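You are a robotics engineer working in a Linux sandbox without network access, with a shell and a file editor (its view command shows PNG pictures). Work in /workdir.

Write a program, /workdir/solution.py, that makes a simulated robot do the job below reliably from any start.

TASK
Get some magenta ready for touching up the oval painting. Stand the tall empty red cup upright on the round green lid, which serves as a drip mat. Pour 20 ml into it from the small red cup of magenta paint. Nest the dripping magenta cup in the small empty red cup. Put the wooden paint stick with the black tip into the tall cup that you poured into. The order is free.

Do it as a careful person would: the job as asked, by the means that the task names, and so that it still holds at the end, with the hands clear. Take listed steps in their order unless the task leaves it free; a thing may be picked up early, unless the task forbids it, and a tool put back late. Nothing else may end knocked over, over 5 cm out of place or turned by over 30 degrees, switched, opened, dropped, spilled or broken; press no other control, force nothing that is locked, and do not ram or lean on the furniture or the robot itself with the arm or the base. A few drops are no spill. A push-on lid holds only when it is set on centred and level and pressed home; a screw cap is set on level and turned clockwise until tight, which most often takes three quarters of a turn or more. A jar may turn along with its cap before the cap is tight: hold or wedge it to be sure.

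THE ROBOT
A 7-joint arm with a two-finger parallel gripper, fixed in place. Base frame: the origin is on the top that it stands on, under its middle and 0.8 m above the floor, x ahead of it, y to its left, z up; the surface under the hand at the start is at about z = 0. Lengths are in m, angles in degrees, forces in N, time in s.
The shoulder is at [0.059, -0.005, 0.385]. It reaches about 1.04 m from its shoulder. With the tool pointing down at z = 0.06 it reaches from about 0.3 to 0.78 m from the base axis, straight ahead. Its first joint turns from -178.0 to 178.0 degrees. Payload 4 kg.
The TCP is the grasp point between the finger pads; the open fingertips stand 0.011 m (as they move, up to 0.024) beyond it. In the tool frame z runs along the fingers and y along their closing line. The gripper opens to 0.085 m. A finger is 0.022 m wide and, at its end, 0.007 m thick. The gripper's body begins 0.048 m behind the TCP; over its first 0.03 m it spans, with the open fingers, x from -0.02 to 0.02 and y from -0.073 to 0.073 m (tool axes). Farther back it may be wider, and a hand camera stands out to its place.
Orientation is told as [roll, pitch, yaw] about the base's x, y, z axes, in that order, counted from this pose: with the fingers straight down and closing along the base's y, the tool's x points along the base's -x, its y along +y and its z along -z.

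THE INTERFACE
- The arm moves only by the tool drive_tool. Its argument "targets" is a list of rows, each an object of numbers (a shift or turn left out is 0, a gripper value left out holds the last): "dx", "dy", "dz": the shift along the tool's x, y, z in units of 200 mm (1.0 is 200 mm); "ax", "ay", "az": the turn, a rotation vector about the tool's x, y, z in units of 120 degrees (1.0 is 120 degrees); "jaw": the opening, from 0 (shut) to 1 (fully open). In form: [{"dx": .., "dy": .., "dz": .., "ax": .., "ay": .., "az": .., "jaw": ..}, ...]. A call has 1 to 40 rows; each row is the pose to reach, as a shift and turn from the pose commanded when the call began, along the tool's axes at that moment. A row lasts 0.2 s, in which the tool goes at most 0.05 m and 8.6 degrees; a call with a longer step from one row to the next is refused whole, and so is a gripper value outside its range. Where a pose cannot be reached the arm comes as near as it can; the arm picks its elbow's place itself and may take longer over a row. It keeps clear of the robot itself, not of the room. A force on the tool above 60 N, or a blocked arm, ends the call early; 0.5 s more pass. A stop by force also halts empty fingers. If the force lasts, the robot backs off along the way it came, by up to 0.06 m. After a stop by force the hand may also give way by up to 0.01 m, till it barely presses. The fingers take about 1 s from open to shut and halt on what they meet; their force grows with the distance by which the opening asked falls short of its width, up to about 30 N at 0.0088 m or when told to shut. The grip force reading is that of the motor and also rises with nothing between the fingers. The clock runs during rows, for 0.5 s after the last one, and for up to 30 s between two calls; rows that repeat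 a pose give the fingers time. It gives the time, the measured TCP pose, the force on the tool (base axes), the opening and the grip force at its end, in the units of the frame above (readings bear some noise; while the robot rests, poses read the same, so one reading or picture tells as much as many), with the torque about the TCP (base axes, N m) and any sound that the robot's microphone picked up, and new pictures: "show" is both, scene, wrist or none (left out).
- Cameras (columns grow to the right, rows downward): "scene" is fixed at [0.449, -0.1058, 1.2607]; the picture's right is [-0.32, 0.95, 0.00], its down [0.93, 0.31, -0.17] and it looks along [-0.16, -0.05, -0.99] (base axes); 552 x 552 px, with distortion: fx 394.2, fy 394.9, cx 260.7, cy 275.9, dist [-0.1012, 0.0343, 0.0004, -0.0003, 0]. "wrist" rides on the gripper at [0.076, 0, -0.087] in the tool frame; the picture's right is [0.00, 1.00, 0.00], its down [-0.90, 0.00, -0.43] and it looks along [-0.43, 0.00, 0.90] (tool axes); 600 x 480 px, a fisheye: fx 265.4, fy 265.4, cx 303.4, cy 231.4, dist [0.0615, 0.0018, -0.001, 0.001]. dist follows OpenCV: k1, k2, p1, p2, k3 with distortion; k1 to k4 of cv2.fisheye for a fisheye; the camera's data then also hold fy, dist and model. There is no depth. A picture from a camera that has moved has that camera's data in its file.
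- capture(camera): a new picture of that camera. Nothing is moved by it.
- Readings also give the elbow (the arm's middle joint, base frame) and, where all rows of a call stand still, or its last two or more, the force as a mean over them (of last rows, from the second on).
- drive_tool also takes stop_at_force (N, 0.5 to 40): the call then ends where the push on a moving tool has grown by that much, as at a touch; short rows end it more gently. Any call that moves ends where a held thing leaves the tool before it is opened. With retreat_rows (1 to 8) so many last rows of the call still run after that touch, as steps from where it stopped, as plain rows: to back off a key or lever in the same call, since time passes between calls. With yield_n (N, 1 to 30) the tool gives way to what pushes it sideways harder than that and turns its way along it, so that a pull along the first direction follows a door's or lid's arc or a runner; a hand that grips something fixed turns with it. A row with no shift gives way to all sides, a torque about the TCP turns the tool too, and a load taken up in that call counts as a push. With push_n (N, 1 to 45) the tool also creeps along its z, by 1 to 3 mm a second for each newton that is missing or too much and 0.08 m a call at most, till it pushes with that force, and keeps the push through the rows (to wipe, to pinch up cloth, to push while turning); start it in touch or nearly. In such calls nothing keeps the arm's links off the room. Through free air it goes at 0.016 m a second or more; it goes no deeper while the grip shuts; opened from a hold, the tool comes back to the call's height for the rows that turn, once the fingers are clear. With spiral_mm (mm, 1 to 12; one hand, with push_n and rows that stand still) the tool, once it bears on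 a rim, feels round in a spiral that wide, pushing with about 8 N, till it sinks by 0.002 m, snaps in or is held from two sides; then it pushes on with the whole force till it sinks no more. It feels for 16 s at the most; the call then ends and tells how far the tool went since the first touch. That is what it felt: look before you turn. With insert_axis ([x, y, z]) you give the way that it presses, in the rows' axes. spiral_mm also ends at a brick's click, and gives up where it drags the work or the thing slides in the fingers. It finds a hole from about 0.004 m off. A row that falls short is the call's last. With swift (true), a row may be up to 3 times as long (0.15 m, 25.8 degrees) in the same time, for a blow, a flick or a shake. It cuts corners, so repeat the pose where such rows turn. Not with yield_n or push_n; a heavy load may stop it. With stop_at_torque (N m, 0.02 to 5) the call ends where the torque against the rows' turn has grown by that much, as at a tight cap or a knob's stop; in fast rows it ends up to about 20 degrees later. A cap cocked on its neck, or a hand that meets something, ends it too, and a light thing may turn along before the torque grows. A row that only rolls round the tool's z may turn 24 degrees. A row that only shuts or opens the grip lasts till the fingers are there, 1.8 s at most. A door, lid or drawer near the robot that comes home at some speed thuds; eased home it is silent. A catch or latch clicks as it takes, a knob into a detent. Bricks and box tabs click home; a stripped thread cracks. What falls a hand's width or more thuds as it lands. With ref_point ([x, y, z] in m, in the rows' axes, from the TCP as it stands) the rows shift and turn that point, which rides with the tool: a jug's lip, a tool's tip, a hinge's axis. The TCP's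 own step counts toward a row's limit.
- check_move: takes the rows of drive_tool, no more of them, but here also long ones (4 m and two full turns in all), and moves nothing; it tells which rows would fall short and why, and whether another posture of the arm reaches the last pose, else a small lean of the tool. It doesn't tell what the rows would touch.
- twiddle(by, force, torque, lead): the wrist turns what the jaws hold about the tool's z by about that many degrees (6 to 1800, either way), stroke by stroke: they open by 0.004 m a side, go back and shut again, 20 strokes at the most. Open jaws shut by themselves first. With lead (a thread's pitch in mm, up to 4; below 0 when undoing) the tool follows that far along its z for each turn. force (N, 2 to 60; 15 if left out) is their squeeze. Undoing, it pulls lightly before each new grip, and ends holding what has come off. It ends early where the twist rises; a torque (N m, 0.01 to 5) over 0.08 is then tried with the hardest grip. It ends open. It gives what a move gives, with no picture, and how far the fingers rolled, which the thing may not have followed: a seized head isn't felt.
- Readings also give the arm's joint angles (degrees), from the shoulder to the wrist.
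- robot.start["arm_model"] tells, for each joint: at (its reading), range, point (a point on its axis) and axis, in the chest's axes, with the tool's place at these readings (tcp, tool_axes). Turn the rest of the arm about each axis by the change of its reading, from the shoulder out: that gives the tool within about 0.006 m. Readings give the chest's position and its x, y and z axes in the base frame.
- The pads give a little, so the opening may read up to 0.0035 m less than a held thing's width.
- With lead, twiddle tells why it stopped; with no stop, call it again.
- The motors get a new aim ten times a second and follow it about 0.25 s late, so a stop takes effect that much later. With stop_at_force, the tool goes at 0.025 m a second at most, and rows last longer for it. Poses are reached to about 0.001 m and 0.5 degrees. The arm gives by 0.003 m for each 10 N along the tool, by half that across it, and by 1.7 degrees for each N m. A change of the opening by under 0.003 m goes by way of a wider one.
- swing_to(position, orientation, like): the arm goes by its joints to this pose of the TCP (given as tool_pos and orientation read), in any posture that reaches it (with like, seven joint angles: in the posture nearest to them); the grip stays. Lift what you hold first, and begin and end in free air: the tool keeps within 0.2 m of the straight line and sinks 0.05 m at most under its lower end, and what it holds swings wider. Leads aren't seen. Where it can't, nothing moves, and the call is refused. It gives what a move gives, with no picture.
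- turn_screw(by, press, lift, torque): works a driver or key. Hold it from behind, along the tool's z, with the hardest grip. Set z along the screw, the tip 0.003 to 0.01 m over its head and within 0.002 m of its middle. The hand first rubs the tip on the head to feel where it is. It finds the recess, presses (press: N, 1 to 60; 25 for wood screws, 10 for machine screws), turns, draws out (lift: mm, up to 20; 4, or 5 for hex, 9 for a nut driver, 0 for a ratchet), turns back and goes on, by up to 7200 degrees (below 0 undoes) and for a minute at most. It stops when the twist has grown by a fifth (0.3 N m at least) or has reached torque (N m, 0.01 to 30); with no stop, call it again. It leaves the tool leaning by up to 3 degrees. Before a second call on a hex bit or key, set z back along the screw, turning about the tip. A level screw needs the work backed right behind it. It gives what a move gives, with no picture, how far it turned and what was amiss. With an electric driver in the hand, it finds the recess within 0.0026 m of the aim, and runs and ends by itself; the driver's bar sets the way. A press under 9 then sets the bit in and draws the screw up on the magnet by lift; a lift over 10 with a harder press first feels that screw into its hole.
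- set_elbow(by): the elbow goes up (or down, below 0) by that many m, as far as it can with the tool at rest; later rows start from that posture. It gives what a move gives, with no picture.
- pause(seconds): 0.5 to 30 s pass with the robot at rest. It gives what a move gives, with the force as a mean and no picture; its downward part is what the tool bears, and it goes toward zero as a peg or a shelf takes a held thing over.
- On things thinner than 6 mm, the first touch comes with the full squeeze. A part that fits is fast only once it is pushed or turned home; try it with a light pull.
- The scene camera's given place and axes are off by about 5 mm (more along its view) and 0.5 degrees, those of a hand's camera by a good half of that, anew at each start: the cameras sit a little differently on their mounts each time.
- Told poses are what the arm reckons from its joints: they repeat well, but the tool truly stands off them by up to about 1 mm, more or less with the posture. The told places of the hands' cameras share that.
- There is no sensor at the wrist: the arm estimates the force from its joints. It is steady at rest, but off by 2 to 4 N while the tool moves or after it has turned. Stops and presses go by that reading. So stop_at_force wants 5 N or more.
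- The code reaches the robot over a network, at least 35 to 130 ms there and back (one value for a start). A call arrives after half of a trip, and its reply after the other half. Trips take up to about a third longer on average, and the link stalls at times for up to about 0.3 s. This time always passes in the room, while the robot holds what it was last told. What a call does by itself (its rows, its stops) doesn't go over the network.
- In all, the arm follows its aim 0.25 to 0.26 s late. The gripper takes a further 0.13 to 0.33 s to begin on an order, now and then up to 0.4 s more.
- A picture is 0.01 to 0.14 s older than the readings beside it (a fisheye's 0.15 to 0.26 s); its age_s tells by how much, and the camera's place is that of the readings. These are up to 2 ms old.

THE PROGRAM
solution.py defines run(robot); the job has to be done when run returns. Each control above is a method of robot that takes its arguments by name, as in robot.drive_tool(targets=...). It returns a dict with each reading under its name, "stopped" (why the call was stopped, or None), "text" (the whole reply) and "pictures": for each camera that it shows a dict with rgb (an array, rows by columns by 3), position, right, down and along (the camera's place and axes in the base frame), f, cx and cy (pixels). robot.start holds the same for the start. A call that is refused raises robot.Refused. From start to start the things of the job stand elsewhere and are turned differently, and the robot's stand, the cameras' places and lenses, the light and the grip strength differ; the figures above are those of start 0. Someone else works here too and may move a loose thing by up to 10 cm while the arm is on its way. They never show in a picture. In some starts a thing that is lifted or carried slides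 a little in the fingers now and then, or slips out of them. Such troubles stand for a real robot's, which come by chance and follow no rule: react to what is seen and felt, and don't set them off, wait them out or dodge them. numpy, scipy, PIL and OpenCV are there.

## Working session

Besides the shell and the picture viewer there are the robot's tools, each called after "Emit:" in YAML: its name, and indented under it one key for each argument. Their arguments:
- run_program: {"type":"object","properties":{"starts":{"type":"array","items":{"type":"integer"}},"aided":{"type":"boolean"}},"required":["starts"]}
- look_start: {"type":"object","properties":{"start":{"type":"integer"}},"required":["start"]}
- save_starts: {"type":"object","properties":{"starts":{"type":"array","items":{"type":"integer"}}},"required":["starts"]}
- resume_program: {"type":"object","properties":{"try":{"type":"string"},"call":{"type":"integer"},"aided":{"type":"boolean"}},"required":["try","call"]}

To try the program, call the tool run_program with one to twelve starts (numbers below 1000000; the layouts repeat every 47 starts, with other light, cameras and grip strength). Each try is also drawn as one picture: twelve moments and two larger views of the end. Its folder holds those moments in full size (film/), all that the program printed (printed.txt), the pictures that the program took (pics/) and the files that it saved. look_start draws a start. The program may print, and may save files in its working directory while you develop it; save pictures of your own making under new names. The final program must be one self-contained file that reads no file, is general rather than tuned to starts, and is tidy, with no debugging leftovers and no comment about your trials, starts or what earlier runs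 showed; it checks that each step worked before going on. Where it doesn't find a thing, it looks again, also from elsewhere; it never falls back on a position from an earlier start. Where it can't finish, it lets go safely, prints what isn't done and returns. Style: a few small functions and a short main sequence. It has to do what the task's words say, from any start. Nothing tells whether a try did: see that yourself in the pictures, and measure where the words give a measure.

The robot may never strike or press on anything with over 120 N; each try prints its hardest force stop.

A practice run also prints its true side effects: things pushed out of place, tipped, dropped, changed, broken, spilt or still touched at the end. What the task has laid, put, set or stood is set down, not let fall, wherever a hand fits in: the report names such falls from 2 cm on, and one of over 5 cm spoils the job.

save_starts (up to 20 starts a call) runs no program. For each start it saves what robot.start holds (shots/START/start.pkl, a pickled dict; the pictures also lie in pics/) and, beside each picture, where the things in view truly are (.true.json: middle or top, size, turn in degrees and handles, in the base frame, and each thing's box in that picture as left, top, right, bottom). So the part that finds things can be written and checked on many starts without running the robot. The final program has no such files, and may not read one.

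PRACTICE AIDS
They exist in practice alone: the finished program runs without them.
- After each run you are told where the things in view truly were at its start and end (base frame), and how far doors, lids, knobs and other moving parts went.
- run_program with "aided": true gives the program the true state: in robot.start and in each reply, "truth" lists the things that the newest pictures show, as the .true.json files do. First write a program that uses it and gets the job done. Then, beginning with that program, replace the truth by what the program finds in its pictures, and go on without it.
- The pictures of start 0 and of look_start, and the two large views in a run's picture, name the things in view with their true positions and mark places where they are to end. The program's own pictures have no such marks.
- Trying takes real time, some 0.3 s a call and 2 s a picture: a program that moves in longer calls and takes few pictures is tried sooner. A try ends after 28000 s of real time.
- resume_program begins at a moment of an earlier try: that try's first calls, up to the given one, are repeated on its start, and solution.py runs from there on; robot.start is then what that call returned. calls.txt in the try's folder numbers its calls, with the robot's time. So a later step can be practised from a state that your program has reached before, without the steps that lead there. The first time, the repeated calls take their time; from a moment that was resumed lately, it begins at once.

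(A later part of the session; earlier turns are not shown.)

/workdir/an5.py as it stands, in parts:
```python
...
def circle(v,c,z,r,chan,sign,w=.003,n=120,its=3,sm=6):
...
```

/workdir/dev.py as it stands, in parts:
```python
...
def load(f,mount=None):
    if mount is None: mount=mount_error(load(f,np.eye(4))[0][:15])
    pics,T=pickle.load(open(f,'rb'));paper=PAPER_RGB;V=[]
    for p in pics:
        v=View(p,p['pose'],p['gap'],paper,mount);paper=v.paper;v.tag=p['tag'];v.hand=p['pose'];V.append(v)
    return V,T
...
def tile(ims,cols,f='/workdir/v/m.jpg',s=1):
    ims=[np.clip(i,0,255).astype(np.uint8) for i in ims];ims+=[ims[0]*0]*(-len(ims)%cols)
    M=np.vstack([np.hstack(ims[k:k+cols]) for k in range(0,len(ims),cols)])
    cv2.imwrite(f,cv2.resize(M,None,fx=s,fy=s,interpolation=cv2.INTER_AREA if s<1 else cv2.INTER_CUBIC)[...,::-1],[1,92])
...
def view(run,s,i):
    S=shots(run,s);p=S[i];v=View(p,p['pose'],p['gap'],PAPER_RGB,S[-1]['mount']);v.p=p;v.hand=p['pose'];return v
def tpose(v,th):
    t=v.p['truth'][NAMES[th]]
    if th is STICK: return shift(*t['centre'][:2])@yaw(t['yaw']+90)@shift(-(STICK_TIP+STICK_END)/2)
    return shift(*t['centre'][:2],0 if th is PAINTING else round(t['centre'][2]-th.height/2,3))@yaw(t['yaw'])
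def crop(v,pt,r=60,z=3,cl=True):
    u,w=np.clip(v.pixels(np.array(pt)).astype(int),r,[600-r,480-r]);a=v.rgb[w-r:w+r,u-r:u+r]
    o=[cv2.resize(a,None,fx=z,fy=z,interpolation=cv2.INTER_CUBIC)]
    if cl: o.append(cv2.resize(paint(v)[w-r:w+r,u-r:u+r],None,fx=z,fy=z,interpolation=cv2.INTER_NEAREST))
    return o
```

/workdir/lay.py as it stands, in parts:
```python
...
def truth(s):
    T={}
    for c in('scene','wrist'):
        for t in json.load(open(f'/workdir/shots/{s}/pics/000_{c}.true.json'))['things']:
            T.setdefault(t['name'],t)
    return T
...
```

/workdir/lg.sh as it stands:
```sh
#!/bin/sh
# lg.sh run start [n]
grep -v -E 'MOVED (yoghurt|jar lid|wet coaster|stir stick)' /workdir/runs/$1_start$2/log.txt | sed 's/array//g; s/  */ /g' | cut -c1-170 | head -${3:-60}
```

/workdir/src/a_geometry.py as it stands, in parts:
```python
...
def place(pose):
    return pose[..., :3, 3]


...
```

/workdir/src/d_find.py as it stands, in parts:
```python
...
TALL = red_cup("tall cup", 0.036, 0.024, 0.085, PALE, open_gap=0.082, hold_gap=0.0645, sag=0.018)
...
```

```bash
cd /workdir; for s in 10 26 38; do echo "=== $s"; ./lg.sh 040 $s 75; done
```

```text
=== 10
 43.9 search painting pic 9 0.67 (([2.8, 1. ]), 0)
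 43.9 search tall cup pic 9 0.88 (([ 0.5, -1. , -0.5]), 0)
 43.9 search magenta cup pic 9 0.76 (([ 0.2, -0.4, 0. ]), 0)
 43.9 search small empty cup pic 9 0.92 (([-0. , -0.2, 0. ]), 0)
 43.9 search green lid pic 9 0.69 (([ 1.9, -2. , 0. ]), 0)
 43.9 search paint stick pic 9 0.68 (([-0., 0., -1.]), 0)
 43.9 mount [0.045 1.095 2.207] [-0.165 0.028 0.021] real 98s
 74.4 search green lid pic 11 0.83 (([ 0.3, -1.5, 0. ]), 0)
 84.2 search tall cup pic 14 0.87 (([ 0.6, -0.9, -0.5]), 0)
 94.6 approach #0/30 cost 0.02 swivel -85 tilt 42 q [ 73 61 43 125 33 9 -130] 
 94.6 confirm tall cup pic 15 True 0.89 (([-1.5, 0.6, -0.5]), 0)
 102.0 took tall cup 0.0644 0.1 real 33s
 104.6 hold tall cup pic 16 gap 0.0644 score 0.87 -> 0.86 [ 0.2 -1. -3. ] [-0. 0. 0.] err (([-1.2, 1.9, 12. ]), 1) 
 124.7 approach #0/53 cost 0.00 swivel -49 tilt 42 q [123 70 11 52 40 44 -86] 
 124.7 hold tall cup pic 17 gap 0.0644 score 0.55 -> 0.58 [ 1.5 -2.1 -4.8] [ 0. -0. -0.] err (([-1. , -1.6, 12.7]), 1) 
 124.7 confirm green lid pic 17 True 0.91 (([-5.1, 0.7, 0. ]), 0)
 136.4 released
 143.2 search tall cup pic 19 0.90 (([ 0.7, -0.7, -0.5]), 0)
 143.2 confirm green lid pic 19 True 0.82 (([0.6, 0.7, 0. ]), 0)
 149.3 search small empty cup pic 21 0.96 (([ 0.8, -0.6, 0. ]), 0)
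 158.6 approach #0/44 cost 1.41 swivel -64 tilt 30 q [120 52 33 109 11 14 -81] 
 158.6 confirm small empty cup pic 22 True 0.94 (([-0.6, -1.4, 0. ]), 0)
 166.7 took small empty cup 0.0448 10.0 real 31s
 174.8 released
 183.6 search magenta cup pic 24 0.82 (([-0.1, -1.5, 0. ]), 0)
 191.9 approach #0/48 cost 0.45 swivel -1 tilt 20 q [ 75 40 5 125 25 -5 -27] 
 191.9 confirm magenta cup pic 25 True 0.81 (([ 1.6, -0.8, 0. ]), 0)
 200.4 took magenta cup 0.0452 14.8 real 33s
 203.0 hold magenta cup pic 26 gap 0.0452 score 0.93 -> 0.89 [ 0.7 -1.5 2.4] [-0. -0. -0.] err (([-0.1, -0.7, -0.2]), 0) 
 210.4 approach #0/66 cost 0.00 swivel 7 tilt 86 q [ 84 55 -22 72 27 36 -13] spin
 210.4 hold magenta cup pic 27 gap 0.0452 score 0.96 -> 0.93 [-0.8 2. 3.7] [-0. -0. 0.] err (([ 0.1, -0.5, -0.6]), 0) 
 210.4 confirm tall cup pic 27 True 0.98 (([ 1.5, -0.8, -0.5]), 0)
 219.7 MOVED mixing cup [-0.021, 0.754, 0.053] -> [-0.021, 0.738, 0.053] tilt 0
 228.3 tipped 47
 240.9 approach #0/66 cost 0.00 swivel 7 tilt 86 q [ 82 57 -26 71 31 39 -16] spin
 240.9 hold magenta cup pic 28 gap 0.0452 score 0.73 -> 0.72 [0. 1.4 0.7] [-0. 0. -0.] err (([-0.3, -1. , -0.5]), 1) 
 240.9 confirm tall cup pic 28 False 0.29 (([ 1.5, 15.2, -0.5]), 0)
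 240.9 search tall cup pic 28 0.38 (([ 24.8, -43.6, -0.5]), 0)
 257.6 released
 270.7 search small empty cup pic 30 0.96 (([0.3, 0.1, 0. ]), 0)
 276.3 search magenta cup pic 32 0.82 (([0.1, 0.4, 0. ]), 0)
 285.3 approach #0/43 cost 0.62 swivel -1 tilt 20 q [ 71 40 0 124 -3 -4 2] 
 285.3 confirm magenta cup pic 33 True 0.69 (([ 1.7, -1.1, 0. ]), 0)
 293.2 took magenta cup 0.0452 15.9 real 21s
 295.8 hold magenta cup pic 34 gap 0.0452 score 0.90 -> 0.90 [ 1.9 -1.8 2.9] [ 0. -0. 0.] err (([-0.5, -1.3, 0.1]), 0) 
 303.1 approach #0/66 cost 0.00 swivel 6 tilt 86 q [93 53 -3 73 2 34 3] spin
 303.1 hold magenta cup pic 35 gap 0.0452 score 0.68 -> 0.67 [-1.3 1.9 2.7] [-0. -0. -0.] err (([ 0.3, -1.7, -0.4]), 0) 
 303.1 confirm tall cup pic 35 False 0.28 (([ 1.5, 15.2, -0.5]), 0)
 303.1 search tall cup pic 35 0.44 (([-0.6, 1.6, -0.5]), 0)
 319.9 released
 332.9 search small empty cup pic 37 0.96 (([0.4, 0.1, 0. ]), 0)
 338.3 search magenta cup pic 39 0.83 (([-1. , -0.9, 0. ]), 0)
 347.3 approach #0/43 cost 0.62 swivel -1 tilt 20 q [ 72 40 1 124 -3 -4 2] 
 347.3 confirm magenta cup pic 40 True 0.75 (([ 1. , -1.3, 0. ]), 0)
 355.3 took magenta cup 0.0452 15.4 real 22s
 357.9 hold magenta cup pic 41 gap 0.0452 score 0.93 -> 0.91 [ 1.6 -2.3 2.9] [-0. -0. 0.] err (([-1. , -1.1, -0.4]), 0) 
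 365.1 approach #0/66 cost 0.00 swivel -9 tilt 86 q [99 53 2 73 2 34 -9] spin
 365.1 hold magenta cup pic 42 gap 0.0452 score 0.71 -> 0.75 [-0.6 2. 3.2] [-0. -0. 0.] err (([-0.9, -0.4, 0.1]), 0) 
 365.1 confirm tall cup pic 42 False 0.28 (([ 1.5, 15.2, -0.5]), 0)
 365.1 search tall cup pic 42 0.40 (([ 11.3, -44.2, -0.5]), 0)
 382.2 released
 394.8 real 923s
=== 26
 44.3 search painting pic 9 0.73 (([-0.7, -0.4]), 0)
 44.3 search tall cup pic 9 0.93 (([-0.8, 0.4, -0.5]), 0)
 44.3 search magenta cup pic 9 0.76 (([-0.1, -0.6, 0. ]), 0)
 44.3 search small empty cup pic 9 0.88 (([-0.5, -0.2, 0. ]), 0)
 44.3 search green lid pic 9 0.54 (([1.4, 0.1, 0. ]), 0)
 44.3 search paint stick pic 9 0.51 (([-1.3, -0.6, -1. ]), 0)
 44.3 mount [ 6.311 4.852 -1.644] [ 0.1 -0.25 0.038] real 98s
 44.3 check: would fall short: row 17, 18, 19 (row 17: the arm would meet the robot's body; short by 0.068 m and 11.0 degrees; no clear posture reaches the last pose from
 72.2 search green lid pic 11 0.87 (([ 0.8, -0. , 0. ]), 0)
 86.5 search tall cup pic 14 0.98 (([-0.7, -0.4, -0.5]), 0)
 96.0 approach #0/21 cost 1.35 swivel -79 tilt 42 q [ 4 68 50 98 -8 24 -83] 
 96.0 confirm tall cup pic 15 True 0.90 (([-1.5, 2. , -0.5]), 0)
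 103.5 took tall cup 0.0644 0.1 real 33s
 106.1 hold tall cup pic 16 gap 0.0644 score 0.90 -> 0.88 [ 1.2 -1.2 -3.4] [ 0. -0. -0.] err (([ 0.3, 1.7, 12.5]), 0) 
 106.1 check: would fall short: row 18, 19, 20, 21, 22, 23, 24, 25, 26, 27, 28, 29, 30, 31, 32, 33 (row 18: joint 6 at its end (1 is at the shoulder); short by 0.027 m an
 106.1 check: would fall short: row 18, 19, 20, 21, 22, 23, 24, 25, 26, 27, 28, 29, 30, 31, 32 (row 18: joint 6 at its end (1 is at the shoulder); short by 0.024 m and 17
 106.1 check: would fall short: row 18, 19, 20, 21, 22, 23, 24, 25, 26, 27, 28, 29, 30, 31, 32 (row 18: joint 6 at its end (1 is at the shoulder); short by 0.025 m and 17
 106.1 check: would fall short: row 18, 19, 20, 21, 22, 23, 24, 25, 26, 27, 28, 29, 30, 31, 32 (row 18: joint 6 at its end (1 is at the shoulder); short by 0.027 m and 18
 106.1 check: would fall short: row 18, 19, 20, 21, 22, 23, 24, 25, 26, 27, 28, 29, 30, 31 (row 18: joint 6 at its end (1 is at the shoulder); short by 0.019 m and 161.0 
 106.1 check: would fall short: row 18, 19, 20, 21, 22, 23, 24, 25, 26, 27, 28, 29, 30 (row 18: joint 6 at its end (1 is at the shoulder); short by 0.019 m and 160.0 degr
 106.1 check: would fall short: row 18, 19, 20, 21, 22, 23, 24, 25, 26, 27, 28, 29, 30, 31 (row 18: joint 6 at its end (1 is at the shoulder); short by 0.019 m and 164.0 
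 106.1 check: would fall short: row 18, 19, 20, 21, 22, 23, 24, 25, 26, 27, 28, 29, 30, 31, 32 (row 18: joint 6 at its end (1 is at the shoulder); short by 0.027 m and 18
 106.1 check: would fall short: row 18, 19, 20, 21, 22, 23, 24, 25, 26, 27, 28, 29, 30, 31 (row 18: joint 6 at its end (1 is at the shoulder); short by 0.024 m and 176.0 
 106.1 check: would fall short: row 19, 20, 21, 22, 23, 24, 25, 26, 27, 28, 29, 30 (row 19: joint 6 at its end (1 is at the shoulder); short by 0.017 m and 156.0 degrees;
 106.1 check: would fall short: row 18, 19, 20, 21, 22, 23, 24, 25, 26, 27, 28, 29, 30 (row 18: joint 6 at its end (1 is at the shoulder); short by 0.018 m and 159.0 degr
 106.1 approach TROUBLE the hand has no clear way there
 123.2 released
 133.4 check: would fall short: row 13, 14, 15 (row 13: the arm would meet the robot's body; short by 0.024 m and 4.0 degrees; no clear posture reaches the last pose from
 141.4 search green lid pic 18 0.92 (([ 1.1, -0.3, 0. ]), 0)
 155.6 search tall cup pic 21 0.97 (([-0.6, -0.2, -0.5]), 0)
 165.0 approach #0/34 cost 1.37 swivel -86 tilt 35 q [ -8 62 37 89 4 36 -95] 
 165.0 confirm tall cup pic 22 True 0.95 (([-0.5, 0.7, -0.5]), 0)
 172.7 took tall cup 0.0652 0.1 real 29s
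 175.3 hold tall cup pic 23 gap 0.0652 score 0.85 -> 0.85 [ 0.4 -0.8 -4.9] [0. 0. 0.] err (([ 0. , 0.8, 12.9]), 1) 
 175.3 check: would fall short: row 18, 19, 20, 21, 22, 23, 24, 25, 26, 27, 28, 29, 30, 31, 32 (row 18: joint 6 at its end (1 is at the shoulder); short by 0.023 m and 17
 175.3 check: would fall short: row 18, 19, 20, 21, 22, 23, 24, 25, 26, 27, 28, 29, 30, 31, 32, 33 (row 18: joint 6 at its end (1 is at the shoulder); short by 0.025 m an
 175.3 check: would fall short: row 18, 19, 20, 21, 22, 23, 24, 25, 26, 27, 28, 29, 30, 31, 32 (row 18: joint 6 at its end (1 is at the shoulder); short by 0.023 m and 17
 175.3 check: would fall short: row 18, 19, 20, 21, 22, 23, 24, 25, 26, 27, 28, 29, 30, 31, 32, 33 (row 18: joint 6 at its end (1 is at the shoulder); short by 0.026 m an
 175.3 check: would fall short: row 18, 19, 20, 21, 22, 23, 24, 25, 26, 27, 28, 29, 30 (row 18: joint 6 at its end (1 is at the shoulder); short by 0.018 m and 161.0 degr
 175.3 check: would fall short: row 18, 19, 20, 21, 22, 23, 24, 25, 26, 27, 28, 29, 30 (row 18: joint 6 at its end (1 is at the shoulder); short by 0.018 m and 155.0 degr
 175.3 check: would fall short: row 18, 19, 20, 21, 22, 23, 24, 25, 26, 27, 28, 29, 30, 31 (row 18: joint 6 at its end (1 is at the shoulder); short by 0.019 m and 163.0 
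 175.3 check: would fall short: row 18, 19, 20, 21, 22, 23, 24, 25, 26, 27, 28, 29 (row 18: joint 6 at its end (1 is at the shoulder); short by 0.017 m and 149.0 degrees;
 175.3 check: would fall short: row 18, 19, 20, 21, 22, 23, 24, 25, 26, 27, 28, 29, 30 (row 18: joint 6 at its end (1 is at the shoulder); short by 0.018 m and 157.0 degr
 175.3 check: would fall short: row 19, 20, 21, 22, 23, 24, 25, 26, 27, 28, 29, 30, 31, 32 (row 19: joint 6 at its end (1 is at the shoulder); short by 0.022 m and 166.0 
 175.3 check: would fall short: row 18, 19, 20, 21, 22, 23, 24, 25, 26, 27, 28, 29, 30, 31, 32 (row 18: joint 6 at its end (1 is at the shoulder); short by 0.025 m and 17
 175.3 approach TROUBLE the hand has no clear way there
 197.7 released
 208.4 check: would fall short: row 13, 14, 15 (row 13: the arm would meet the robot's body; short by 0.024 m and 4.0 degrees; no clear posture reaches the last pose from
 216.5 search green lid pic 25 0.90 (([ 0.2, -0. , 0. ]), 0)
 230.8 search tall cup pic 28 0.97 (([-0.9, 0.1, -0.5]), 0)
 241.9 approach #0/34 cost 1.36 swivel -86 tilt 35 q [ -7 63 41 89 -1 36 -91] 
 241.9 confirm tall cup pic 29 True 0.95 (([-0.3, 1.5, -0.5]), 0)
 249.3 took tall cup 0.0652 0.1 real 34s
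 252.0 hold tall cup pic 30 gap 0.0652 score 0.85 -> 0.85 [ 0.1 -0.3 -5.6] [-0. 0. 0.] err (([-0.6, -0.2, 13.1]), 1) 
 252.0 check: would fall short: row 18, 19, 20, 21, 22, 23, 24, 25, 26, 27, 28, 29, 30, 31, 32 (row 18: joint 6 at its end (1 is at the shoulder); short by 0.023 m and 17
 252.0 check: would fall short: row 18, 19, 20, 21, 22, 23, 24, 25, 26, 27, 28, 29, 30, 31, 32, 33 (row 18: joint 6 at its end (1 is at the shoulder); short by 0.025 m an
 252.0 check: would fall short: row 18, 19, 20, 21, 22, 23, 24, 25, 26, 27, 28, 29, 30, 31, 32 (row 18: joint 6 at its end (1 is at the shoulder); short by 0.023 m and 17
 252.0 check: would fall short: row 18, 19, 20, 21, 22, 23, 24, 25, 26, 27, 28, 29, 30, 31, 32, 33 (row 18: joint 6 at its end (1 is at the shoulder); short by 0.026 m an
 252.0 check: would fall short: row 18, 19, 20, 21, 22, 23, 24, 25, 26, 27, 28, 29, 30 (row 18: joint 6 at its end (1 is at the shoulder); short by 0.018 m and 161.0 degr
 252.0 check: would fall short: row 18, 19, 20, 21, 22, 23, 24, 25, 26, 27, 28, 29, 30 (row 18: joint 6 at its end (1 is at the shoulder); short by 0.018 m and 155.0 degr
 252.0 check: would fall short: row 18, 19, 20, 21, 22, 23, 24, 25, 26, 27, 28, 29, 30, 31 (row 18: joint 6 at its end (1 is at the shoulder); short by 0.019 m and 163.0 
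 252.0 check: would fall short: row 18, 19, 20, 21, 22, 23, 24, 25, 26, 27, 28, 29 (row 18: joint 6 at its end (1 is at the shoulder); short by 0.017 m and 148.0 degrees;
 252.0 check: would fall short: row 18, 19, 20, 21, 22, 23, 24, 25, 26, 27, 28, 29, 30 (row 18: joint 6 at its end (1 is at the shoulder); short by 0.018 m and 157.0 degr
 252.0 check: would fall short: row 18, 19, 20, 21, 22, 23, 24, 25, 26, 27, 28, 29, 30, 31 (row 18: joint 6 at its end (1 is at the shoulder); short by 0.023 m and 170.0 
 252.0 check: would fall short: row 18, 19, 20, 21, 22, 23, 24, 25, 26, 27, 28, 29, 30, 31, 32 (row 18: joint 6 at its end (1 is at the shoulder); short by 0.026 m and 17
 252.0 approach TROUBLE the hand has no clear way there
 274.4 released
 289.7 real 669s
=== 38
 43.9 search painting pic 9 0.67 (([-1.5, 4.1]), 0)
 43.9 search tall cup pic 9 0.41 (([-2. , 2.1, -0.5]), 0)
 43.9 search magenta cup pic 9 0.72 (([-3.6, 0.6, 0. ]), 0)
 43.9 search small empty cup pic 9 0.44 (([-2. , -0.5, 0. ]), 0)
 43.9 search green lid pic 9 0.80 (([0.6, 1.9, 0. ]), 0)
 43.9 search paint stick pic 9 0.64 (([-0.3, 1.5, -1. ]), 0)
 43.9 mount [1.493 0.313 0.163] [ 0.48 0.063 -0.083] real 86s
 71.2 search green lid pic 11 0.85 (([-0.9, 2.1, 0. ]), 0)
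 85.0 search tall cup pic 14 0.84 (([-2.3, 0.4, -0.5]), 0)
 93.2 approach #0/4 cost 0.79 swivel -16 tilt 57 q [ -8 79 12 54 -58 -12 36] 
 93.2 confirm tall cup pic 15 True 0.59 (([-2.3, 0.5, -0.5]), 0)
 100.9 took tall cup 0.0643 0.1 real 28s
 103.5 check_hold TROUBLE the tall cup is not in the fingers
 109.4 released
 125.0 search green lid pic 18 0.86 (([-0.8, 2.2, 0. ]), 0)
 138.7 search tall cup pic 21 0.29 (([129.7, 88.2, 12.5]), 84)
 159.2 check: would fall short: row 1, 2, 3 (row 1: joint 1 at its end (1 is at the shoulder); short by 0.005 m and 0.0 degrees; another posture of the arm reaches the la
 159.2 check: would fall short: row 2, 3, 4 (row 2: joint 1 at its end (1 is at the shoulder); short by 0.081 m and 8.0 degrees; another posture of the arm reaches the la
 172.4 search tall cup pic 29 0.27 (([ 66.9, -56.4, 12.5]), 84)
 184.8 search tall cup pic 32 0.30 (([ 78.9, -110.6, 12.5]), 84)
 210.1 check: would fall short: row 1, 2 (row 1: joint 1 at its end (1 is at the shoulder); short by 0.034 m and 5.0 degrees; another posture of the arm reaches the last 
 223.1 search tall cup pic 41 0.51 (([-344.2, 29.3, 12.5]), 84)
 236.8 search tall cup pic 44 0.42 (([-343.8, 28.7, 12.5]), 84)
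 255.9 search green lid pic 46 0.85 (([-1. , 2.4, 0. ]), 0)
 265.3 search tall cup pic 49 0.42 (([-343.4, 29. , 12.5]), 84)
 301.9 search tall cup pic 59 0.31 (([-343.9, 28.6, 12.5]), 84)
 313.4 search tall cup pic 62 0.43 (([-343.7, 28.5, 12.5]), 84)
 350.8 search tall cup pic 72 0.55 (([-343.6, 28.7, 12.5]), 84)
 363.2 search tall cup pic 75 0.42 (([-343.5, 28.5, 12.5]), 84)
 374.8 real 670s
```

```bash
cd /workdir; ls runs/040_start8 runs/040_start8/film; cat > t11.py <<'E'
exec(open('dev.py').read())
ims=[]
for s,ids in ((8,(25,26,27,31)),(10,(26,27,28,35)),(38,(15,16,17,19))):
    for i in ids:
        v=view(40,s,i); ims.append(v.rgb)
tile(ims,4,s=0.8)
E
python3 t11.py
```

```text
runs/040_start8:
calls.txt
film
film.png
log.txt
pics
pics.pkl
printed.txt
solution.py

runs/040_start8/film:
00_0s.png
01_26s.png
02_61s.png
03_82s.png
04_103s.png
05_125s.png
06_147s.png
07_178s.png
08_216s.png
09_256s.png
10_304s.png
11_338s.png
```

View /workdir/v/m.jpg

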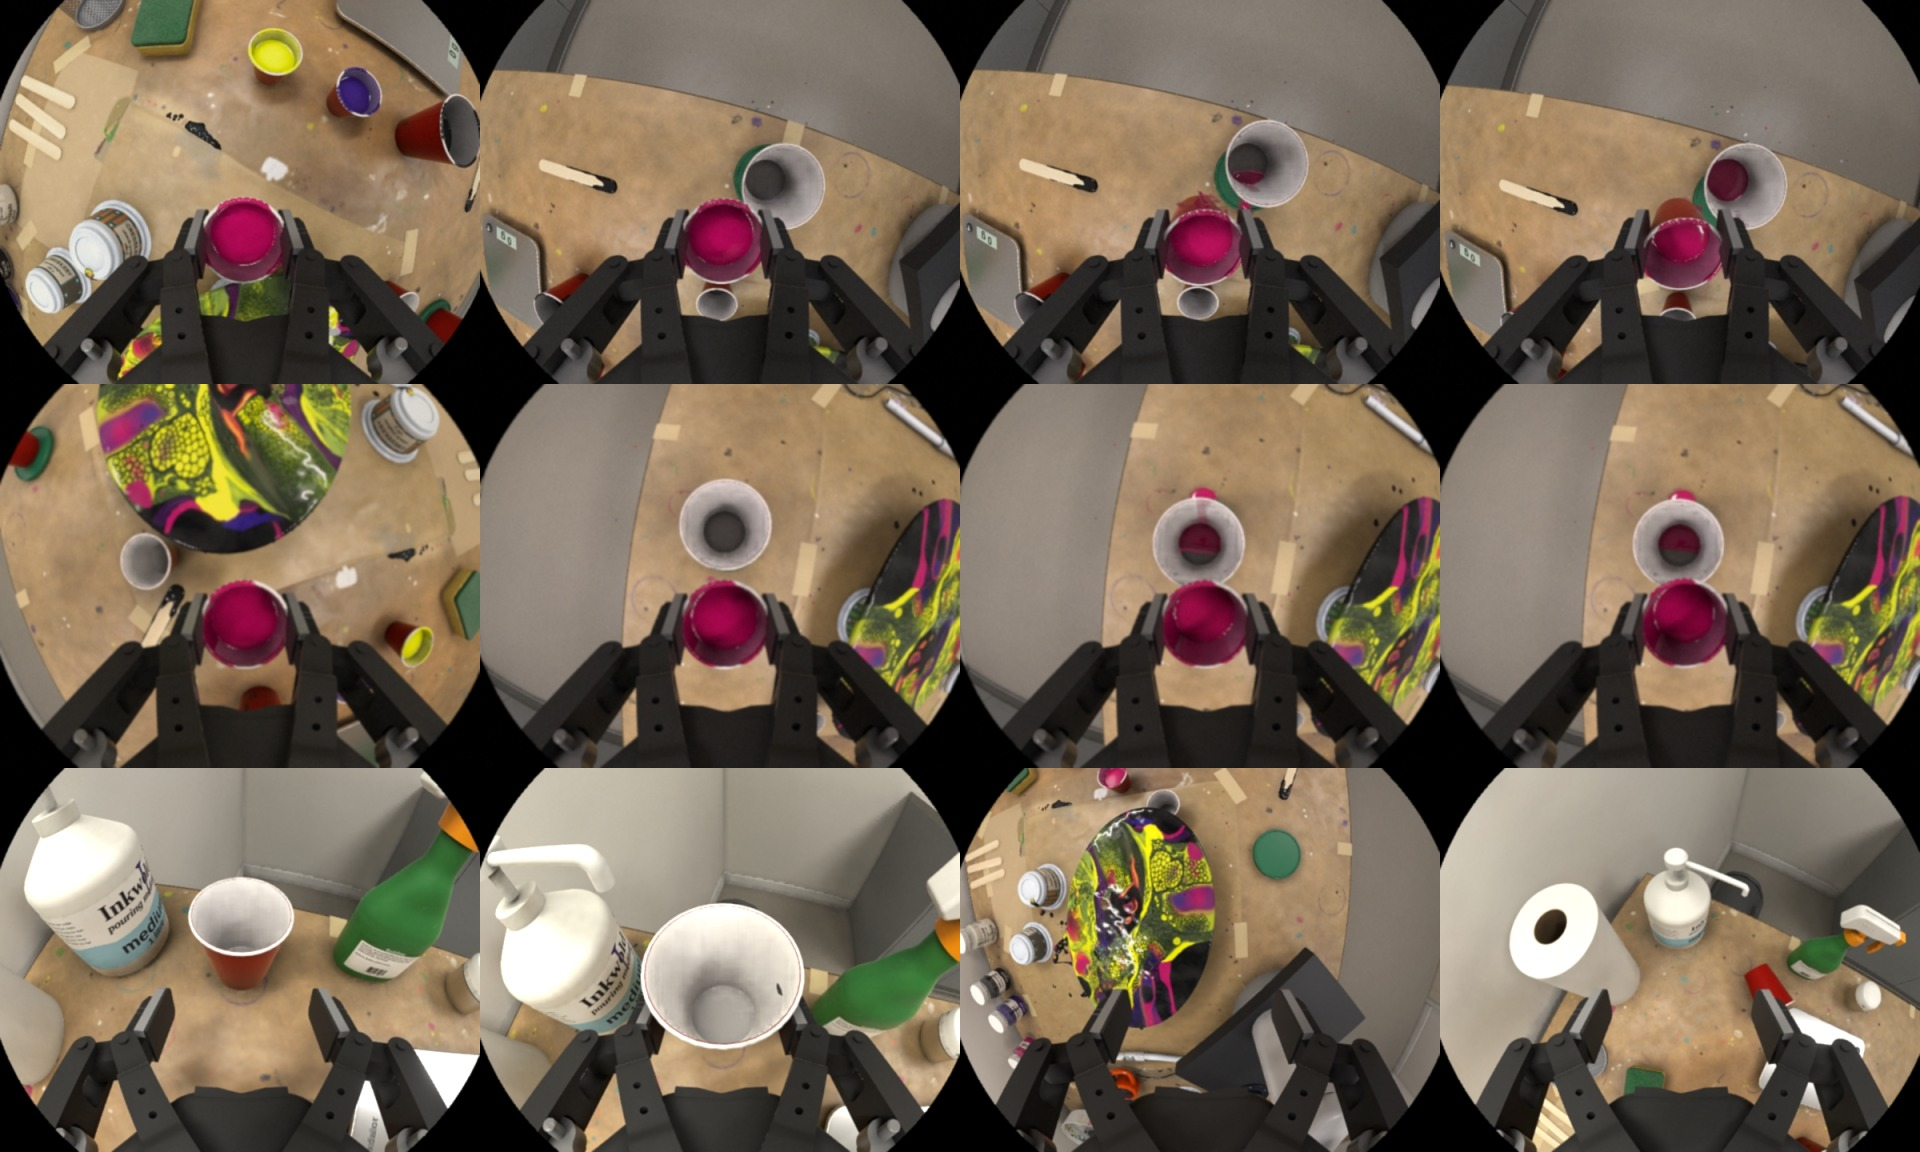

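```bash
cd /workdir
cat lay.py | head -30; cat > t12.py <<'E'
import numpy as np
from lay import truth
rows=[]
for s in range(47):
    T=truth(s)
    def rb(n):
        c=np.array(T[n]['centre'][:2]) if n in T else np.array([np.nan]*2); d=c-[0.06,0]; return '%.2f@%4.0f'%(np.hypot(*d),np.degrees(np.arctan2(d[1],d[0])))
    print(s,*[k+' '+rb(n) for k,n in (('tall','mixing cup'),('lid','tub lid'),('mag','cup of magenta paint'),('spare','spare paint cup'),('stick','paint stick'))])
E
python3 t12.py; python3 - <<'E'
import pickle
S,T=pickle.load(open('/workdir/runs/040_start8/pics.pkl','rb'))
print(S[27]['truth']['cup of magenta paint']); print(list(T))
E
```

```text
import json,pickle,numpy as np
def truth(s):
    T={}
    for c in('scene','wrist'):
        for t in json.load(open(f'/workdir/shots/{s}/pics/000_{c}.true.json'))['things']:
            T.setdefault(t['name'],t)
    return T
REF={'cup of black paint':(0.305,-0.185),'cup of purple paint':(0.32,-0.295),'cup of yellow paint':(0.325,-0.385),'oval painting':(0.682,-0.273),'medium jug':(-0.01,-0.62),'kitchen roll':(0.15,-0.685),'kitchen scale':(0.13,-0.24),'small spray bottle':(-0.05,-0.33),'sponge':(0.31,-0.524)}
def bench(s):
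    """R,t with base = R bench + t"""
    T=truth(s); n=[k for k in REF if k in T]
    A=np.array([REF[k] for k in n]);B=np.array([T[k]['centre'][:2] for k in n])
    a=A-A.mean(0);b=B-B.mean(0)
    th=np.arctan2((a[:,0]*b[:,1]-a[:,1]*b[:,0]).sum(),(a*b).sum())
    th=np.radians(np.round(np.degrees(th)/15)*15)
    R=np.array([[np.cos(th),-np.sin(th)],[np.sin(th),np.cos(th)]]);t=B.mean(0)-R@A.mean(0)
    return R,t,np.degrees(th),np.abs(A@R.T+t-B).max(),len(n)
def bpose(s):
    th,t=pickle.load(open('/workdir/benchposes.pkl','rb'))[s%47];a=np.radians(th)
    return np.array([[np.cos(a),-np.sin(a)],[np.sin(a),np.cos(a)]]),t,th,0,0
if __name__=='__main__':
    import cv2,collections
    O=collections.defaultdict(set)
    im=np.full((1300,1700,3),255,np.uint8)
    P=lambda p:(int((p[0]+0.3)*1000),int((0.4-p[1])*1000))
    for s in range(47):
        R,t,th,e,n=bpose(s);T=truth(s)
        b=R.T@(-t)
        print(s,round(th),np.round(b,3),round(e,4),n,end=' | ')
        cv2.circle(im,P(b),8,(0,0,0),-1);cv2.arrowedLine(im,P(b),P(b+R.T@[0.06,0]),(0,0,0),1)
0 tall 0.50@ -94 lid 0.67@   4 mag 0.44@ -22 spare 0.25@ -16 stick 0.40@  -8
1 tall 0.64@  -2 lid 0.45@ -66 mag 0.57@ -11 spare 0.46@ -24 stick 0.57@ -58
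2 tall 0.89@  33 lid 0.35@  -4 mag 0.61@  32 spare 0.48@  15 stick 0.70@   7
3 tall 0.79@ -14 lid 0.41@ -63 mag 0.51@   2 spare 0.55@ -44 stick 0.40@ -50
4 tall 0.85@ -19 lid 0.43@ -53 mag 0.54@ -14 spare 0.61@ -39 stick 0.66@ -45
5 tall 0.90@ -20 lid 0.28@ -52 mag 0.61@  -5 spare 0.42@ -51 stick 0.55@ -59
6 tall 0.87@ -20 lid 0.47@ -56 mag 0.70@   4 spare 0.40@ -40 stick 0.67@ -55
7 tall 0.78@ -13 lid 0.38@ -22 mag 0.55@   7 spare 0.57@ -42 stick 0.33@ -57
8 tall 0.84@ -15 lid 0.34@ -62 mag 0.49@  -6 spare 0.35@ -35 stick 0.60@ -48
9 tall 0.49@ -83 lid 0.67@   1 mag 0.56@ -46 spare 0.45@ -30 stick 0.50@  -0
10 tall 0.43@   5 lid 0.75@  96 mag 0.48@  71 spare 0.54@  79 stick 0.44@  86
11 tall 0.83@ -18 lid 0.41@ -59 mag 0.63@  -1 spare 0.43@ -23 stick 0.34@ -33
12 tall 0.80@ -11 lid 0.30@ -43 mag 0.68@   7 spare 0.43@ -32 stick 0.63@ -51
13 tall 0.50@ -94 lid 0.68@   6 mag 0.50@ -33 spare 0.54@ -44 stick 0.38@ -14
14 tall 0.83@ -16 lid 0.25@ -79 mag 0.46@ -19 spare 0.55@ -41 stick 0.58@ -53
15 tall 0.87@ -15 lid 0.33@ -36 mag 0.62@   5 spare 0.47@ -21 stick 0.50@ -54
16 tall 0.90@ -11 lid 0.31@ -64 mag 0.74@ -15 spare 0.37@ -27 stick 0.42@ -42
17 tall 0.85@ -13 lid 0.47@ -56 mag 0.38@ -27 spare 0.26@ -33 stick 0.64@ -52
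18 tall 0.89@ -11 lid 0.33@ -66 mag 0.47@ -21 spare 0.59@  -1 stick 0.46@ -51
19 tall 0.93@ -22 lid 0.37@ -60 mag 0.62@  -5 spare 0.53@ -13 stick 0.65@ -48
20 tall 0.88@ -17 lid 0.45@ -50 mag 0.47@ -34 spare 0.61@ -12 stick 0.68@ -49
21 tall 0.79@ -16 lid 0.24@ -56 mag 0.43@ -18 spare 0.32@ -34 stick 0.69@ -53
22 tall 0.89@ -19 lid 0.48@ -62 mag 0.56@   1 spare 0.57@ -47 stick 0.49@ -31
23 tall 0.87@ -12 lid 0.29@ -67 mag 0.65@   0 spare 0.46@ -57 stick 0.58@ -64
24 tall 0.90@ -10 lid 0.44@ -45 mag 0.52@ -30 spare 0.65@ -44 stick 0.74@ -52
25 tall 0.40@ -84 lid 0.66@  -1 mag 0.55@ -46 spare 0.46@ -28 stick 0.31@ -14
26 tall 0.58@ -53 lid 0.26@  96 mag 0.35@ -17 spare 0.24@ -97 stick 0.41@-109
27 tall 0.84@ -16 lid 0.34@ -37 mag 0.52@ -12 spare 0.57@ -45 stick 0.36@ -65
28 tall 0.84@  -7 lid 0.46@ -22 mag 0.59@  -1 spare 0.57@ -40 stick 0.61@ -54
29 tall 0.79@ -12 lid 0.46@ -62 mag 0.45@ -18 spare 0.39@ -33 stick 0.61@ -47
30 tall 0.86@ -15 lid 0.45@ -56 mag 0.49@ -25 spare 0.34@ -40 stick 0.60@ -57
31 tall 0.90@ -12 lid 0.44@ -59 mag 0.56@ -15 spare 0.36@ -38 stick 0.60@ -47
32 tall 0.54@ -81 lid 0.70@   1 mag 0.49@ -43 spare 0.23@ -25 stick 0.44@  14
33 tall 0.84@ -12 lid 0.40@ -53 mag 0.48@ -11 spare 0.41@ -31 stick 0.65@ -45
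34 tall 0.92@ -14 lid 0.39@ -72 mag 0.64@  -5 spare 0.48@ -18 stick 0.66@ -55
35 tall 0.90@ -63 lid 0.28@ -73 mag 0.50@ -45 spare 0.38@ -88 stick 0.59@ -97
36 tall 0.45@ -98 lid 0.63@  -4 mag 0.48@ -20 spare 0.38@ -33 stick 0.36@  -2
37 tall 0.90@ -21 lid 0.33@ -26 mag 0.64@   2 spare 0.48@ -13 stick 0.46@ -64
38 tall 0.97@ -18 lid 0.29@ -49 mag 0.51@ -16 spare 0.41@ -21 stick 0.47@ -53
39 tall 0.84@ -16 lid 0.37@ -50 mag 0.52@ -16 spare 0.43@ -16 stick 0.63@ -55
40 tall 0.89@ -11 lid 0.32@ -51 mag 0.71@   1 spare 0.52@ -41 stick 0.78@ -47
41 tall 0.87@ -22 lid 0.21@ -83 mag 0.60@ -10 spare 0.48@ -60 stick 0.82@ -53
42 tall 0.90@ -20 lid 0.29@ -59 mag 0.53@ -16 spare 0.56@ -51 stick 0.58@ -66
43 tall 0.82@ -15 lid 0.35@ -48 mag 0.49@ -29 spare 0.35@ -29 stick 0.59@ -51
44 tall 0.84@ -17 lid 0.26@ -47 mag 0.37@ -21 spare 0.54@ -47 stick 0.46@ -51
45 tall 0.79@ -13 lid 0.25@ -37 mag 0.58@   7 spare 0.53@ -38 stick 0.57@ -50
46 tall 0.86@  -9 lid 0.38@ -38 mag 0.46@ -12 spare 0.46@ -54 stick 0.56@ -48
{'name': 'cup of magenta paint', 'centre': [0.287, -0.308, 0.136], 'size': [0.048, 0.046, 0.048], 'yaw': 24.0, 'tilt': 11, 'foot_top_z': [0.106, 0.165]}
['mixing cup', 'tub lid', 'cup of magenta paint', 'spare paint cup', 'paint stick', 'oval painting', 'yoghurt pot', 'cup of yellow paint', 'cup of purple paint', 'cup of black paint', 'sponge', 'jar lid', 'blow pipe', 'mouth tube', 'blower switch', 'wet coaster', 'mini blower', 'blower cord', 'jar of yellow paint', 'spinner platter', 'jar of purple paint', 'jar of black paint', 'varnish jar', 'jar of magenta paint', 'kitchen scale', 'kitchen scale tare button', 'stick pot', 'kitchen roll', 'medium pump', 'stir stick', 'medium jug', 'small spray bottle trigger', 'small spray bottle', 'dial', 'kitchen timer']
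```

View /workdir/runs/040_start26/film/00_0s.png

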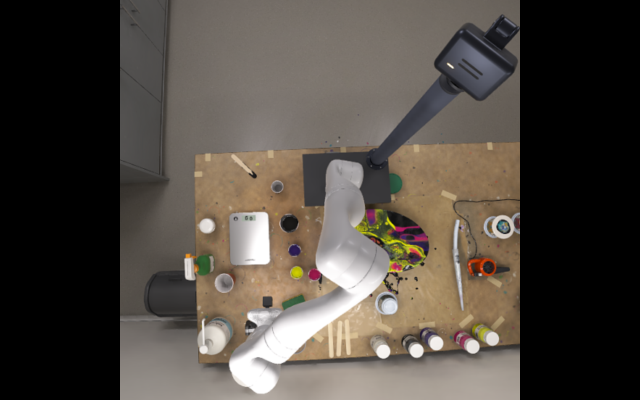

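```bash
cd /workdir; cat > t11.py <<'E'
exec(open('dev.py').read())
ims=[]
for s,ids in ((35,(29,30,31,32,39)),(3,(32,33,34,35,35)),(8,(26,28,29,31,32))):
    for i in ids:
        v=view(40,s,i); P=tpose(v,TALL); ims+=crop(v,place(P)+[0,0,0.06],r=64,z=3,cl=False)
        print(s,i,(place(v.pose)-place(P)).round(3))
tile(ims,5)
E
python3 t11.py; cat an5.py | head -60
```

```text
35 29 [ 0.01  -0.072  0.328]
35 30 [ 0.008 -0.072  0.328]
35 31 [ 0.009 -0.073  0.328]
35 32 [ 0.009 -0.073  0.328]
35 39 [ 0.056 -0.057  0.365]
3 32 [0.005 0.021 0.257]
3 33 [0.005 0.023 0.258]
3 34 [0.005 0.023 0.258]
3 35 [0.006 0.024 0.258]
3 35 [0.006 0.024 0.258]
8 26 [ 0.036 -0.043  0.26 ]
8 28 [ 0.039 -0.044  0.26 ]
8 29 [ 0.04  -0.041  0.26 ]
8 31 [ 0.038 -0.045  0.26 ]
8 32 [ 0.04  -0.044  0.269]
from dev import *
def circle(v,c,z,r,chan,sign,w=.003,n=120,its=3,sm=6):
    x=[*c,r]
    for _ in range(its):
        rr=np.arange(x[2]-w,x[2]+w,.00005)
        pts=ring(rr,np.full_like(rr,z),n)+[x[0],x[1],0]
        col=v.colours_at(pts);g=chan(col);d=sign*np.gradient(ndimage.gaussian_filter1d(g,sm,axis=0),axis=0)
        k=d.argmax(0);q=pts[k,np.arange(n),:2]
        f=optimize.least_squares(lambda x:(norm(q-x[:2],axis=1)-x[2])*1e3,x,loss='cauchy',f_scale=.3,x_scale=1e-3);x=f.x
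    return x,np.median(np.abs(f.fun))
G=lambda c:c[...,1];R=lambda c:c[...,0];TI=lambda c:c[...,0]-c[...,1]
if __name__=='__main__':
  ims=[]
  L=[]
  for f in sorted(glob.glob('runs/018_*/pics.pkl')):
    V,T=load(f);c=np.array(T['cup of magenta paint']['centre'])
    v=min(V,key=lambda v:norm(place(v.pose)-c));L.append((f[5:16],v,c))
  for s,i in ((9,24),(45,48)):
    v=view(35,s,i);L.append((s,v,place(tpose(v,PAINT))))
  for n,v,c in L:
    x,e=circle(v,c[:2],.034,.0195,TI,-1)
    print(n,'cam',place(v.pose)-[*c[:2],0],'disc r %.2f'%(x[2]*1e3),'e %.2f'%e,(x[:2]-c[:2])*1e3)
    ims+=crop(v,[*c[:2],.04],45,3,False)
  tile(ims,4)
```

View /workdir/v/m.jpg

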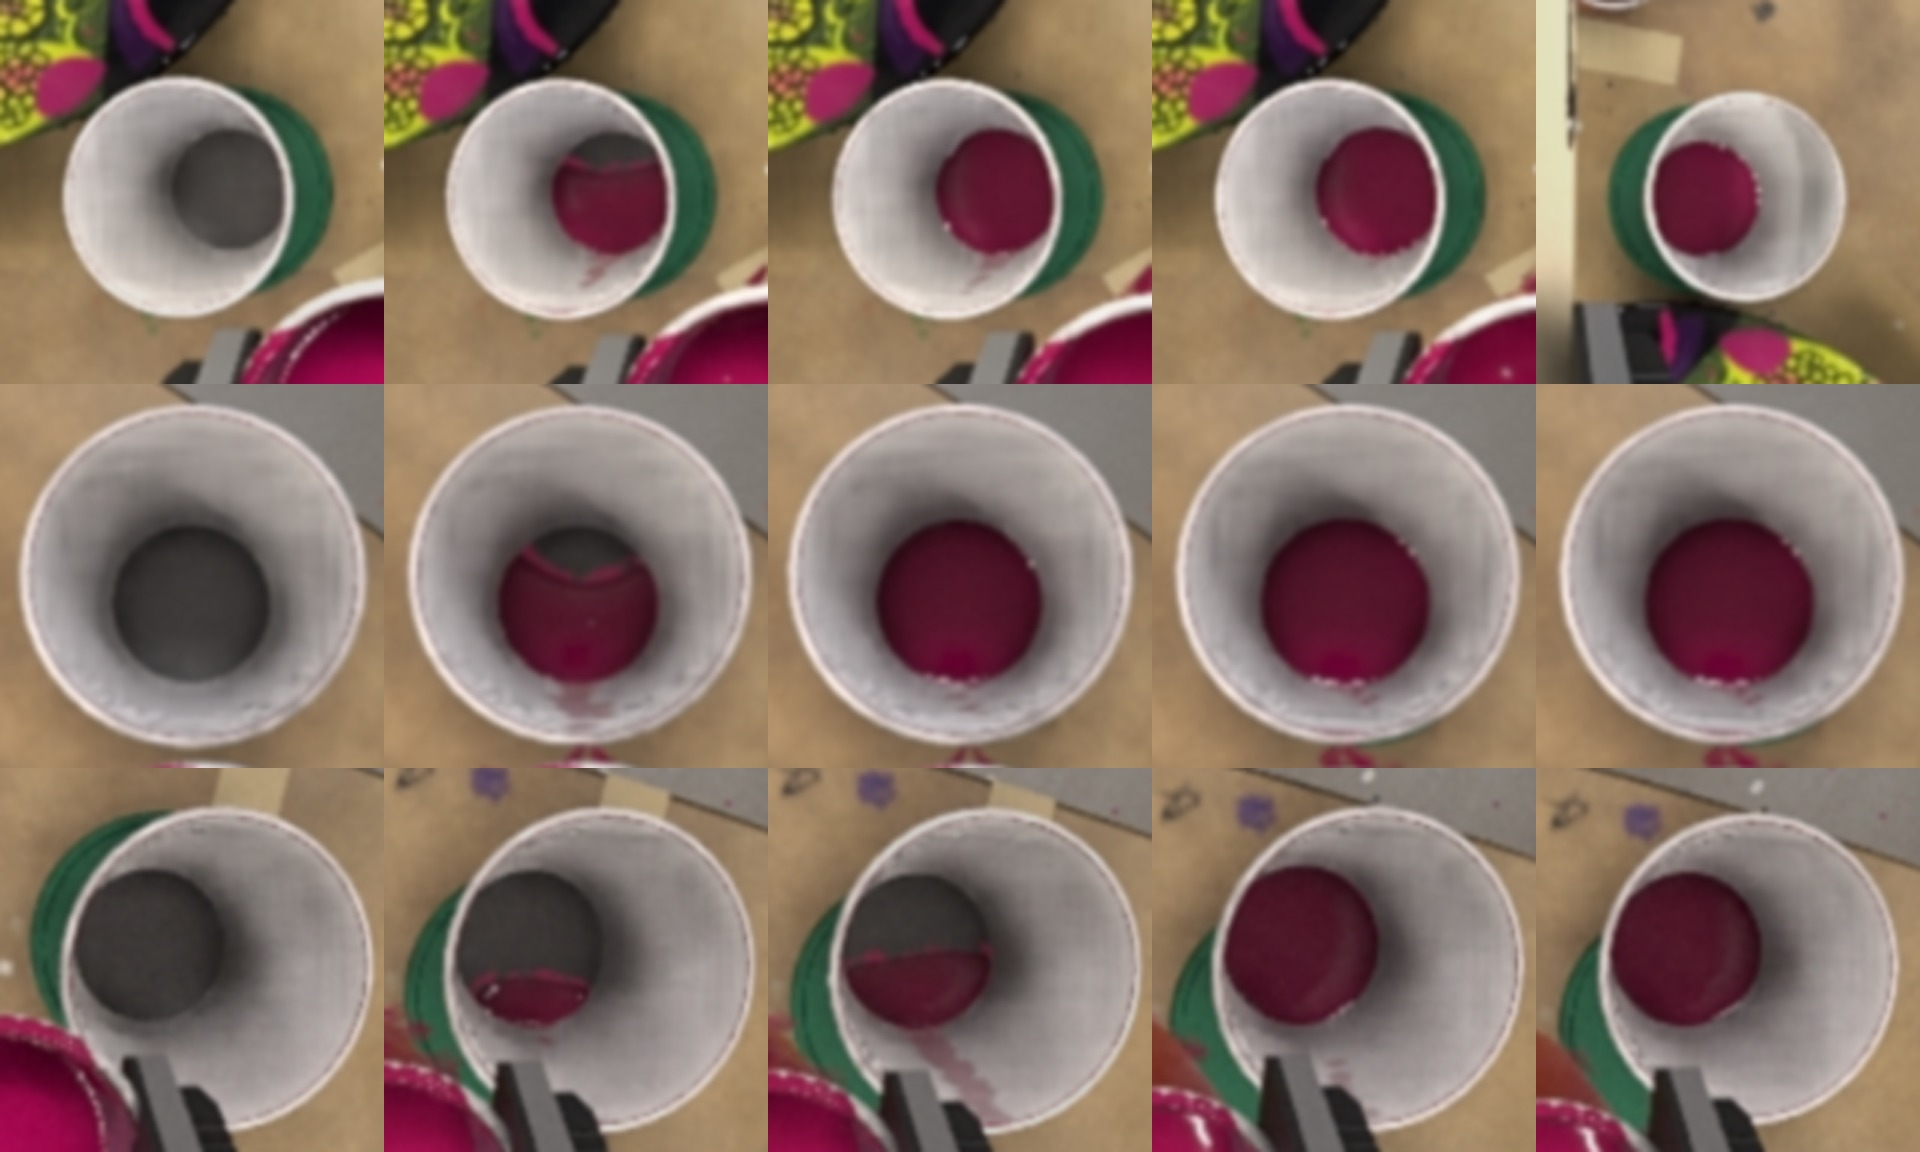

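```bash
cd /workdir
cat > t13.py <<'E'
from an5 import *
for run,s,ids in ((40,35,(29,30,31,32,39)),(40,3,(32,33,34,35)),(40,8,(26,28,29,31,32)),(40,10,(27,28,35))):
    for i in ids:
        v=view(run,s,i); P=place(tpose(v,TALL)); cam=place(v.pose); D=cam[2]-P[2]
        rim,e0=circle(v,P[:2],P[2]+.085,.0348,G,-1,w=.0015,sm=4)
        out=[]
        for ch,sg in ((G,1),(R,1),(TI,-1)):
            x,e=circle(v,rim[:2],P[2]+.0015,.025,ch,sg,w=.004)
            k=x[2]/(D-.0015); h=(k*D-.0237)/(k+.13)
            out.append('r %.2f e %.2f h %.1f off %s'%(x[2]*1e3,e,h*1e3,((x[:2]-rim[:2])*1e3).round(1)))
        print(s,i,'rim %.2f %.2f'%(rim[2]*1e3,e0),' | '.join(out))
E
python3 t13.py
```

```text
35 29 rim 35.16 0.68 r 25.19 e 0.25 h 7.8 off [ 0.7 -2.3] | r 25.20 e 0.26 h 7.8 off [ 0.7 -2.3] | r 27.79 e 1.72 h 19.6 off [ 3.  -1.7]
35 30 rim 36.36 0.45 r 25.62 e 0.39 h 9.8 off [-2.2  1.5] | r 25.65 e 0.39 h 9.9 off [-2.2  1.5] | r 26.55 e 0.48 h 14.1 off [-0.6  1.1]
35 31 rim 36.02 0.45 r 26.18 e 0.33 h 12.4 off [-1.9  1. ] | r 26.26 e 0.36 h 12.7 off [-1.9  0.9] | r 25.71 e 0.24 h 10.2 off [-2.2  1.1]
35 32 rim 36.24 0.46 r 26.54 e 0.42 h 14.0 off [-1.7  3. ] | r 26.59 e 0.52 h 14.2 off [-1.6  2.9] | r 26.40 e 0.19 h 13.4 off [-2.1  3. ]
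35 39 rim 36.95 0.21 r 26.59 e 0.51 h 14.8 off [-0.5  1.9] | r 26.77 e 0.52 h 15.6 off [-0.4  1.9] | r 26.15 e 0.27 h 12.7 off [-1.   2.2]
3 32 rim 36.11 0.44 r 25.29 e 0.10 h 7.6 off [0.9 1.5] | r 25.28 e 0.10 h 7.6 off [0.9 1.5] | r 20.37 e 1.16 h -15.3 off [0.3 0.1]
3 33 rim 36.13 0.49 r 25.50 e 0.15 h 8.5 off [0.4 1.8] | r 25.56 e 0.15 h 8.7 off [0.4 1.8] | r 25.57 e 0.29 h 8.8 off [0.2 1.3]
3 34 rim 36.09 0.37 r 26.66 e 0.15 h 13.3 off [1.6 0.2] | r 26.80 e 0.15 h 13.9 off [1.5 0.1] | r 26.10 e 0.18 h 11.0 off [1.4 0.4]
3 35 rim 36.20 0.45 r 27.29 e 0.14 h 15.9 off [0.3 0.6] | r 27.42 e 0.16 h 16.4 off [0.3 0.7] | r 26.84 e 0.22 h 14.0 off [0.2 0.6]
8 26 rim 34.42 0.23 r 25.31 e 0.17 h 7.7 off [ 0.3 -0. ] | r 25.30 e 0.16 h 7.7 off [ 0.3 -0. ] | r 25.82 e 1.32 h 9.9 off [-0.5 -4.5]
8 28 rim 34.11 0.30 r 25.34 e 0.33 h 7.8 off [ 0.6 -0.3] | r 25.35 e 0.31 h 7.9 off [ 0.7 -0.3] | r 27.86 e 0.76 h 18.2 off [-1.1 -1.4]
8 29 rim 34.09 0.29 r 25.55 e 0.29 h 8.7 off [0.5 0.3] | r 25.57 e 0.25 h 8.8 off [0.5 0.3] | r 27.59 e 0.81 h 17.1 off [-0.9 -1.7]
8 31 rim 34.03 0.29 r 26.28 e 0.23 h 11.8 off [0.  0.5] | r 26.31 e 0.25 h 11.9 off [0.1 0.6] | r 26.01 e 0.39 h 10.7 off [-0.2  0.7]
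8 32 rim 33.74 0.41 r 26.30 e 0.14 h 12.0 off [0.2 0.5] | r 26.36 e 0.15 h 12.3 off [0.2 0.5] | r 25.89 e 0.21 h 10.3 off [0.1 0.5]
10 27 rim 34.56 0.14 r 25.41 e 0.14 h 8.1 off [-0.3 -0.1] | r 25.42 e 0.15 h 8.1 off [-0.3 -0.1] | r 20.98 e 1.28 h -12.3 off [ 0.3 -0.6]
10 28 rim 35.21 0.61 r 25.53 e 0.15 h 8.6 off [ 1.4 -2.7] | r 25.55 e 0.15 h 8.7 off [ 1.4 -2.7] | r 24.27 e 0.77 h 3.2 off [ 1.4 -0.6]
10 35 rim 35.27 0.76 r 25.59 e 0.13 h 8.9 off [ 2.2 -1.2] | r 25.72 e 0.15 h 9.4 off [ 2.2 -1. ] | r 23.15 e 0.70 h -1.9 off [2.8 0.5]
```

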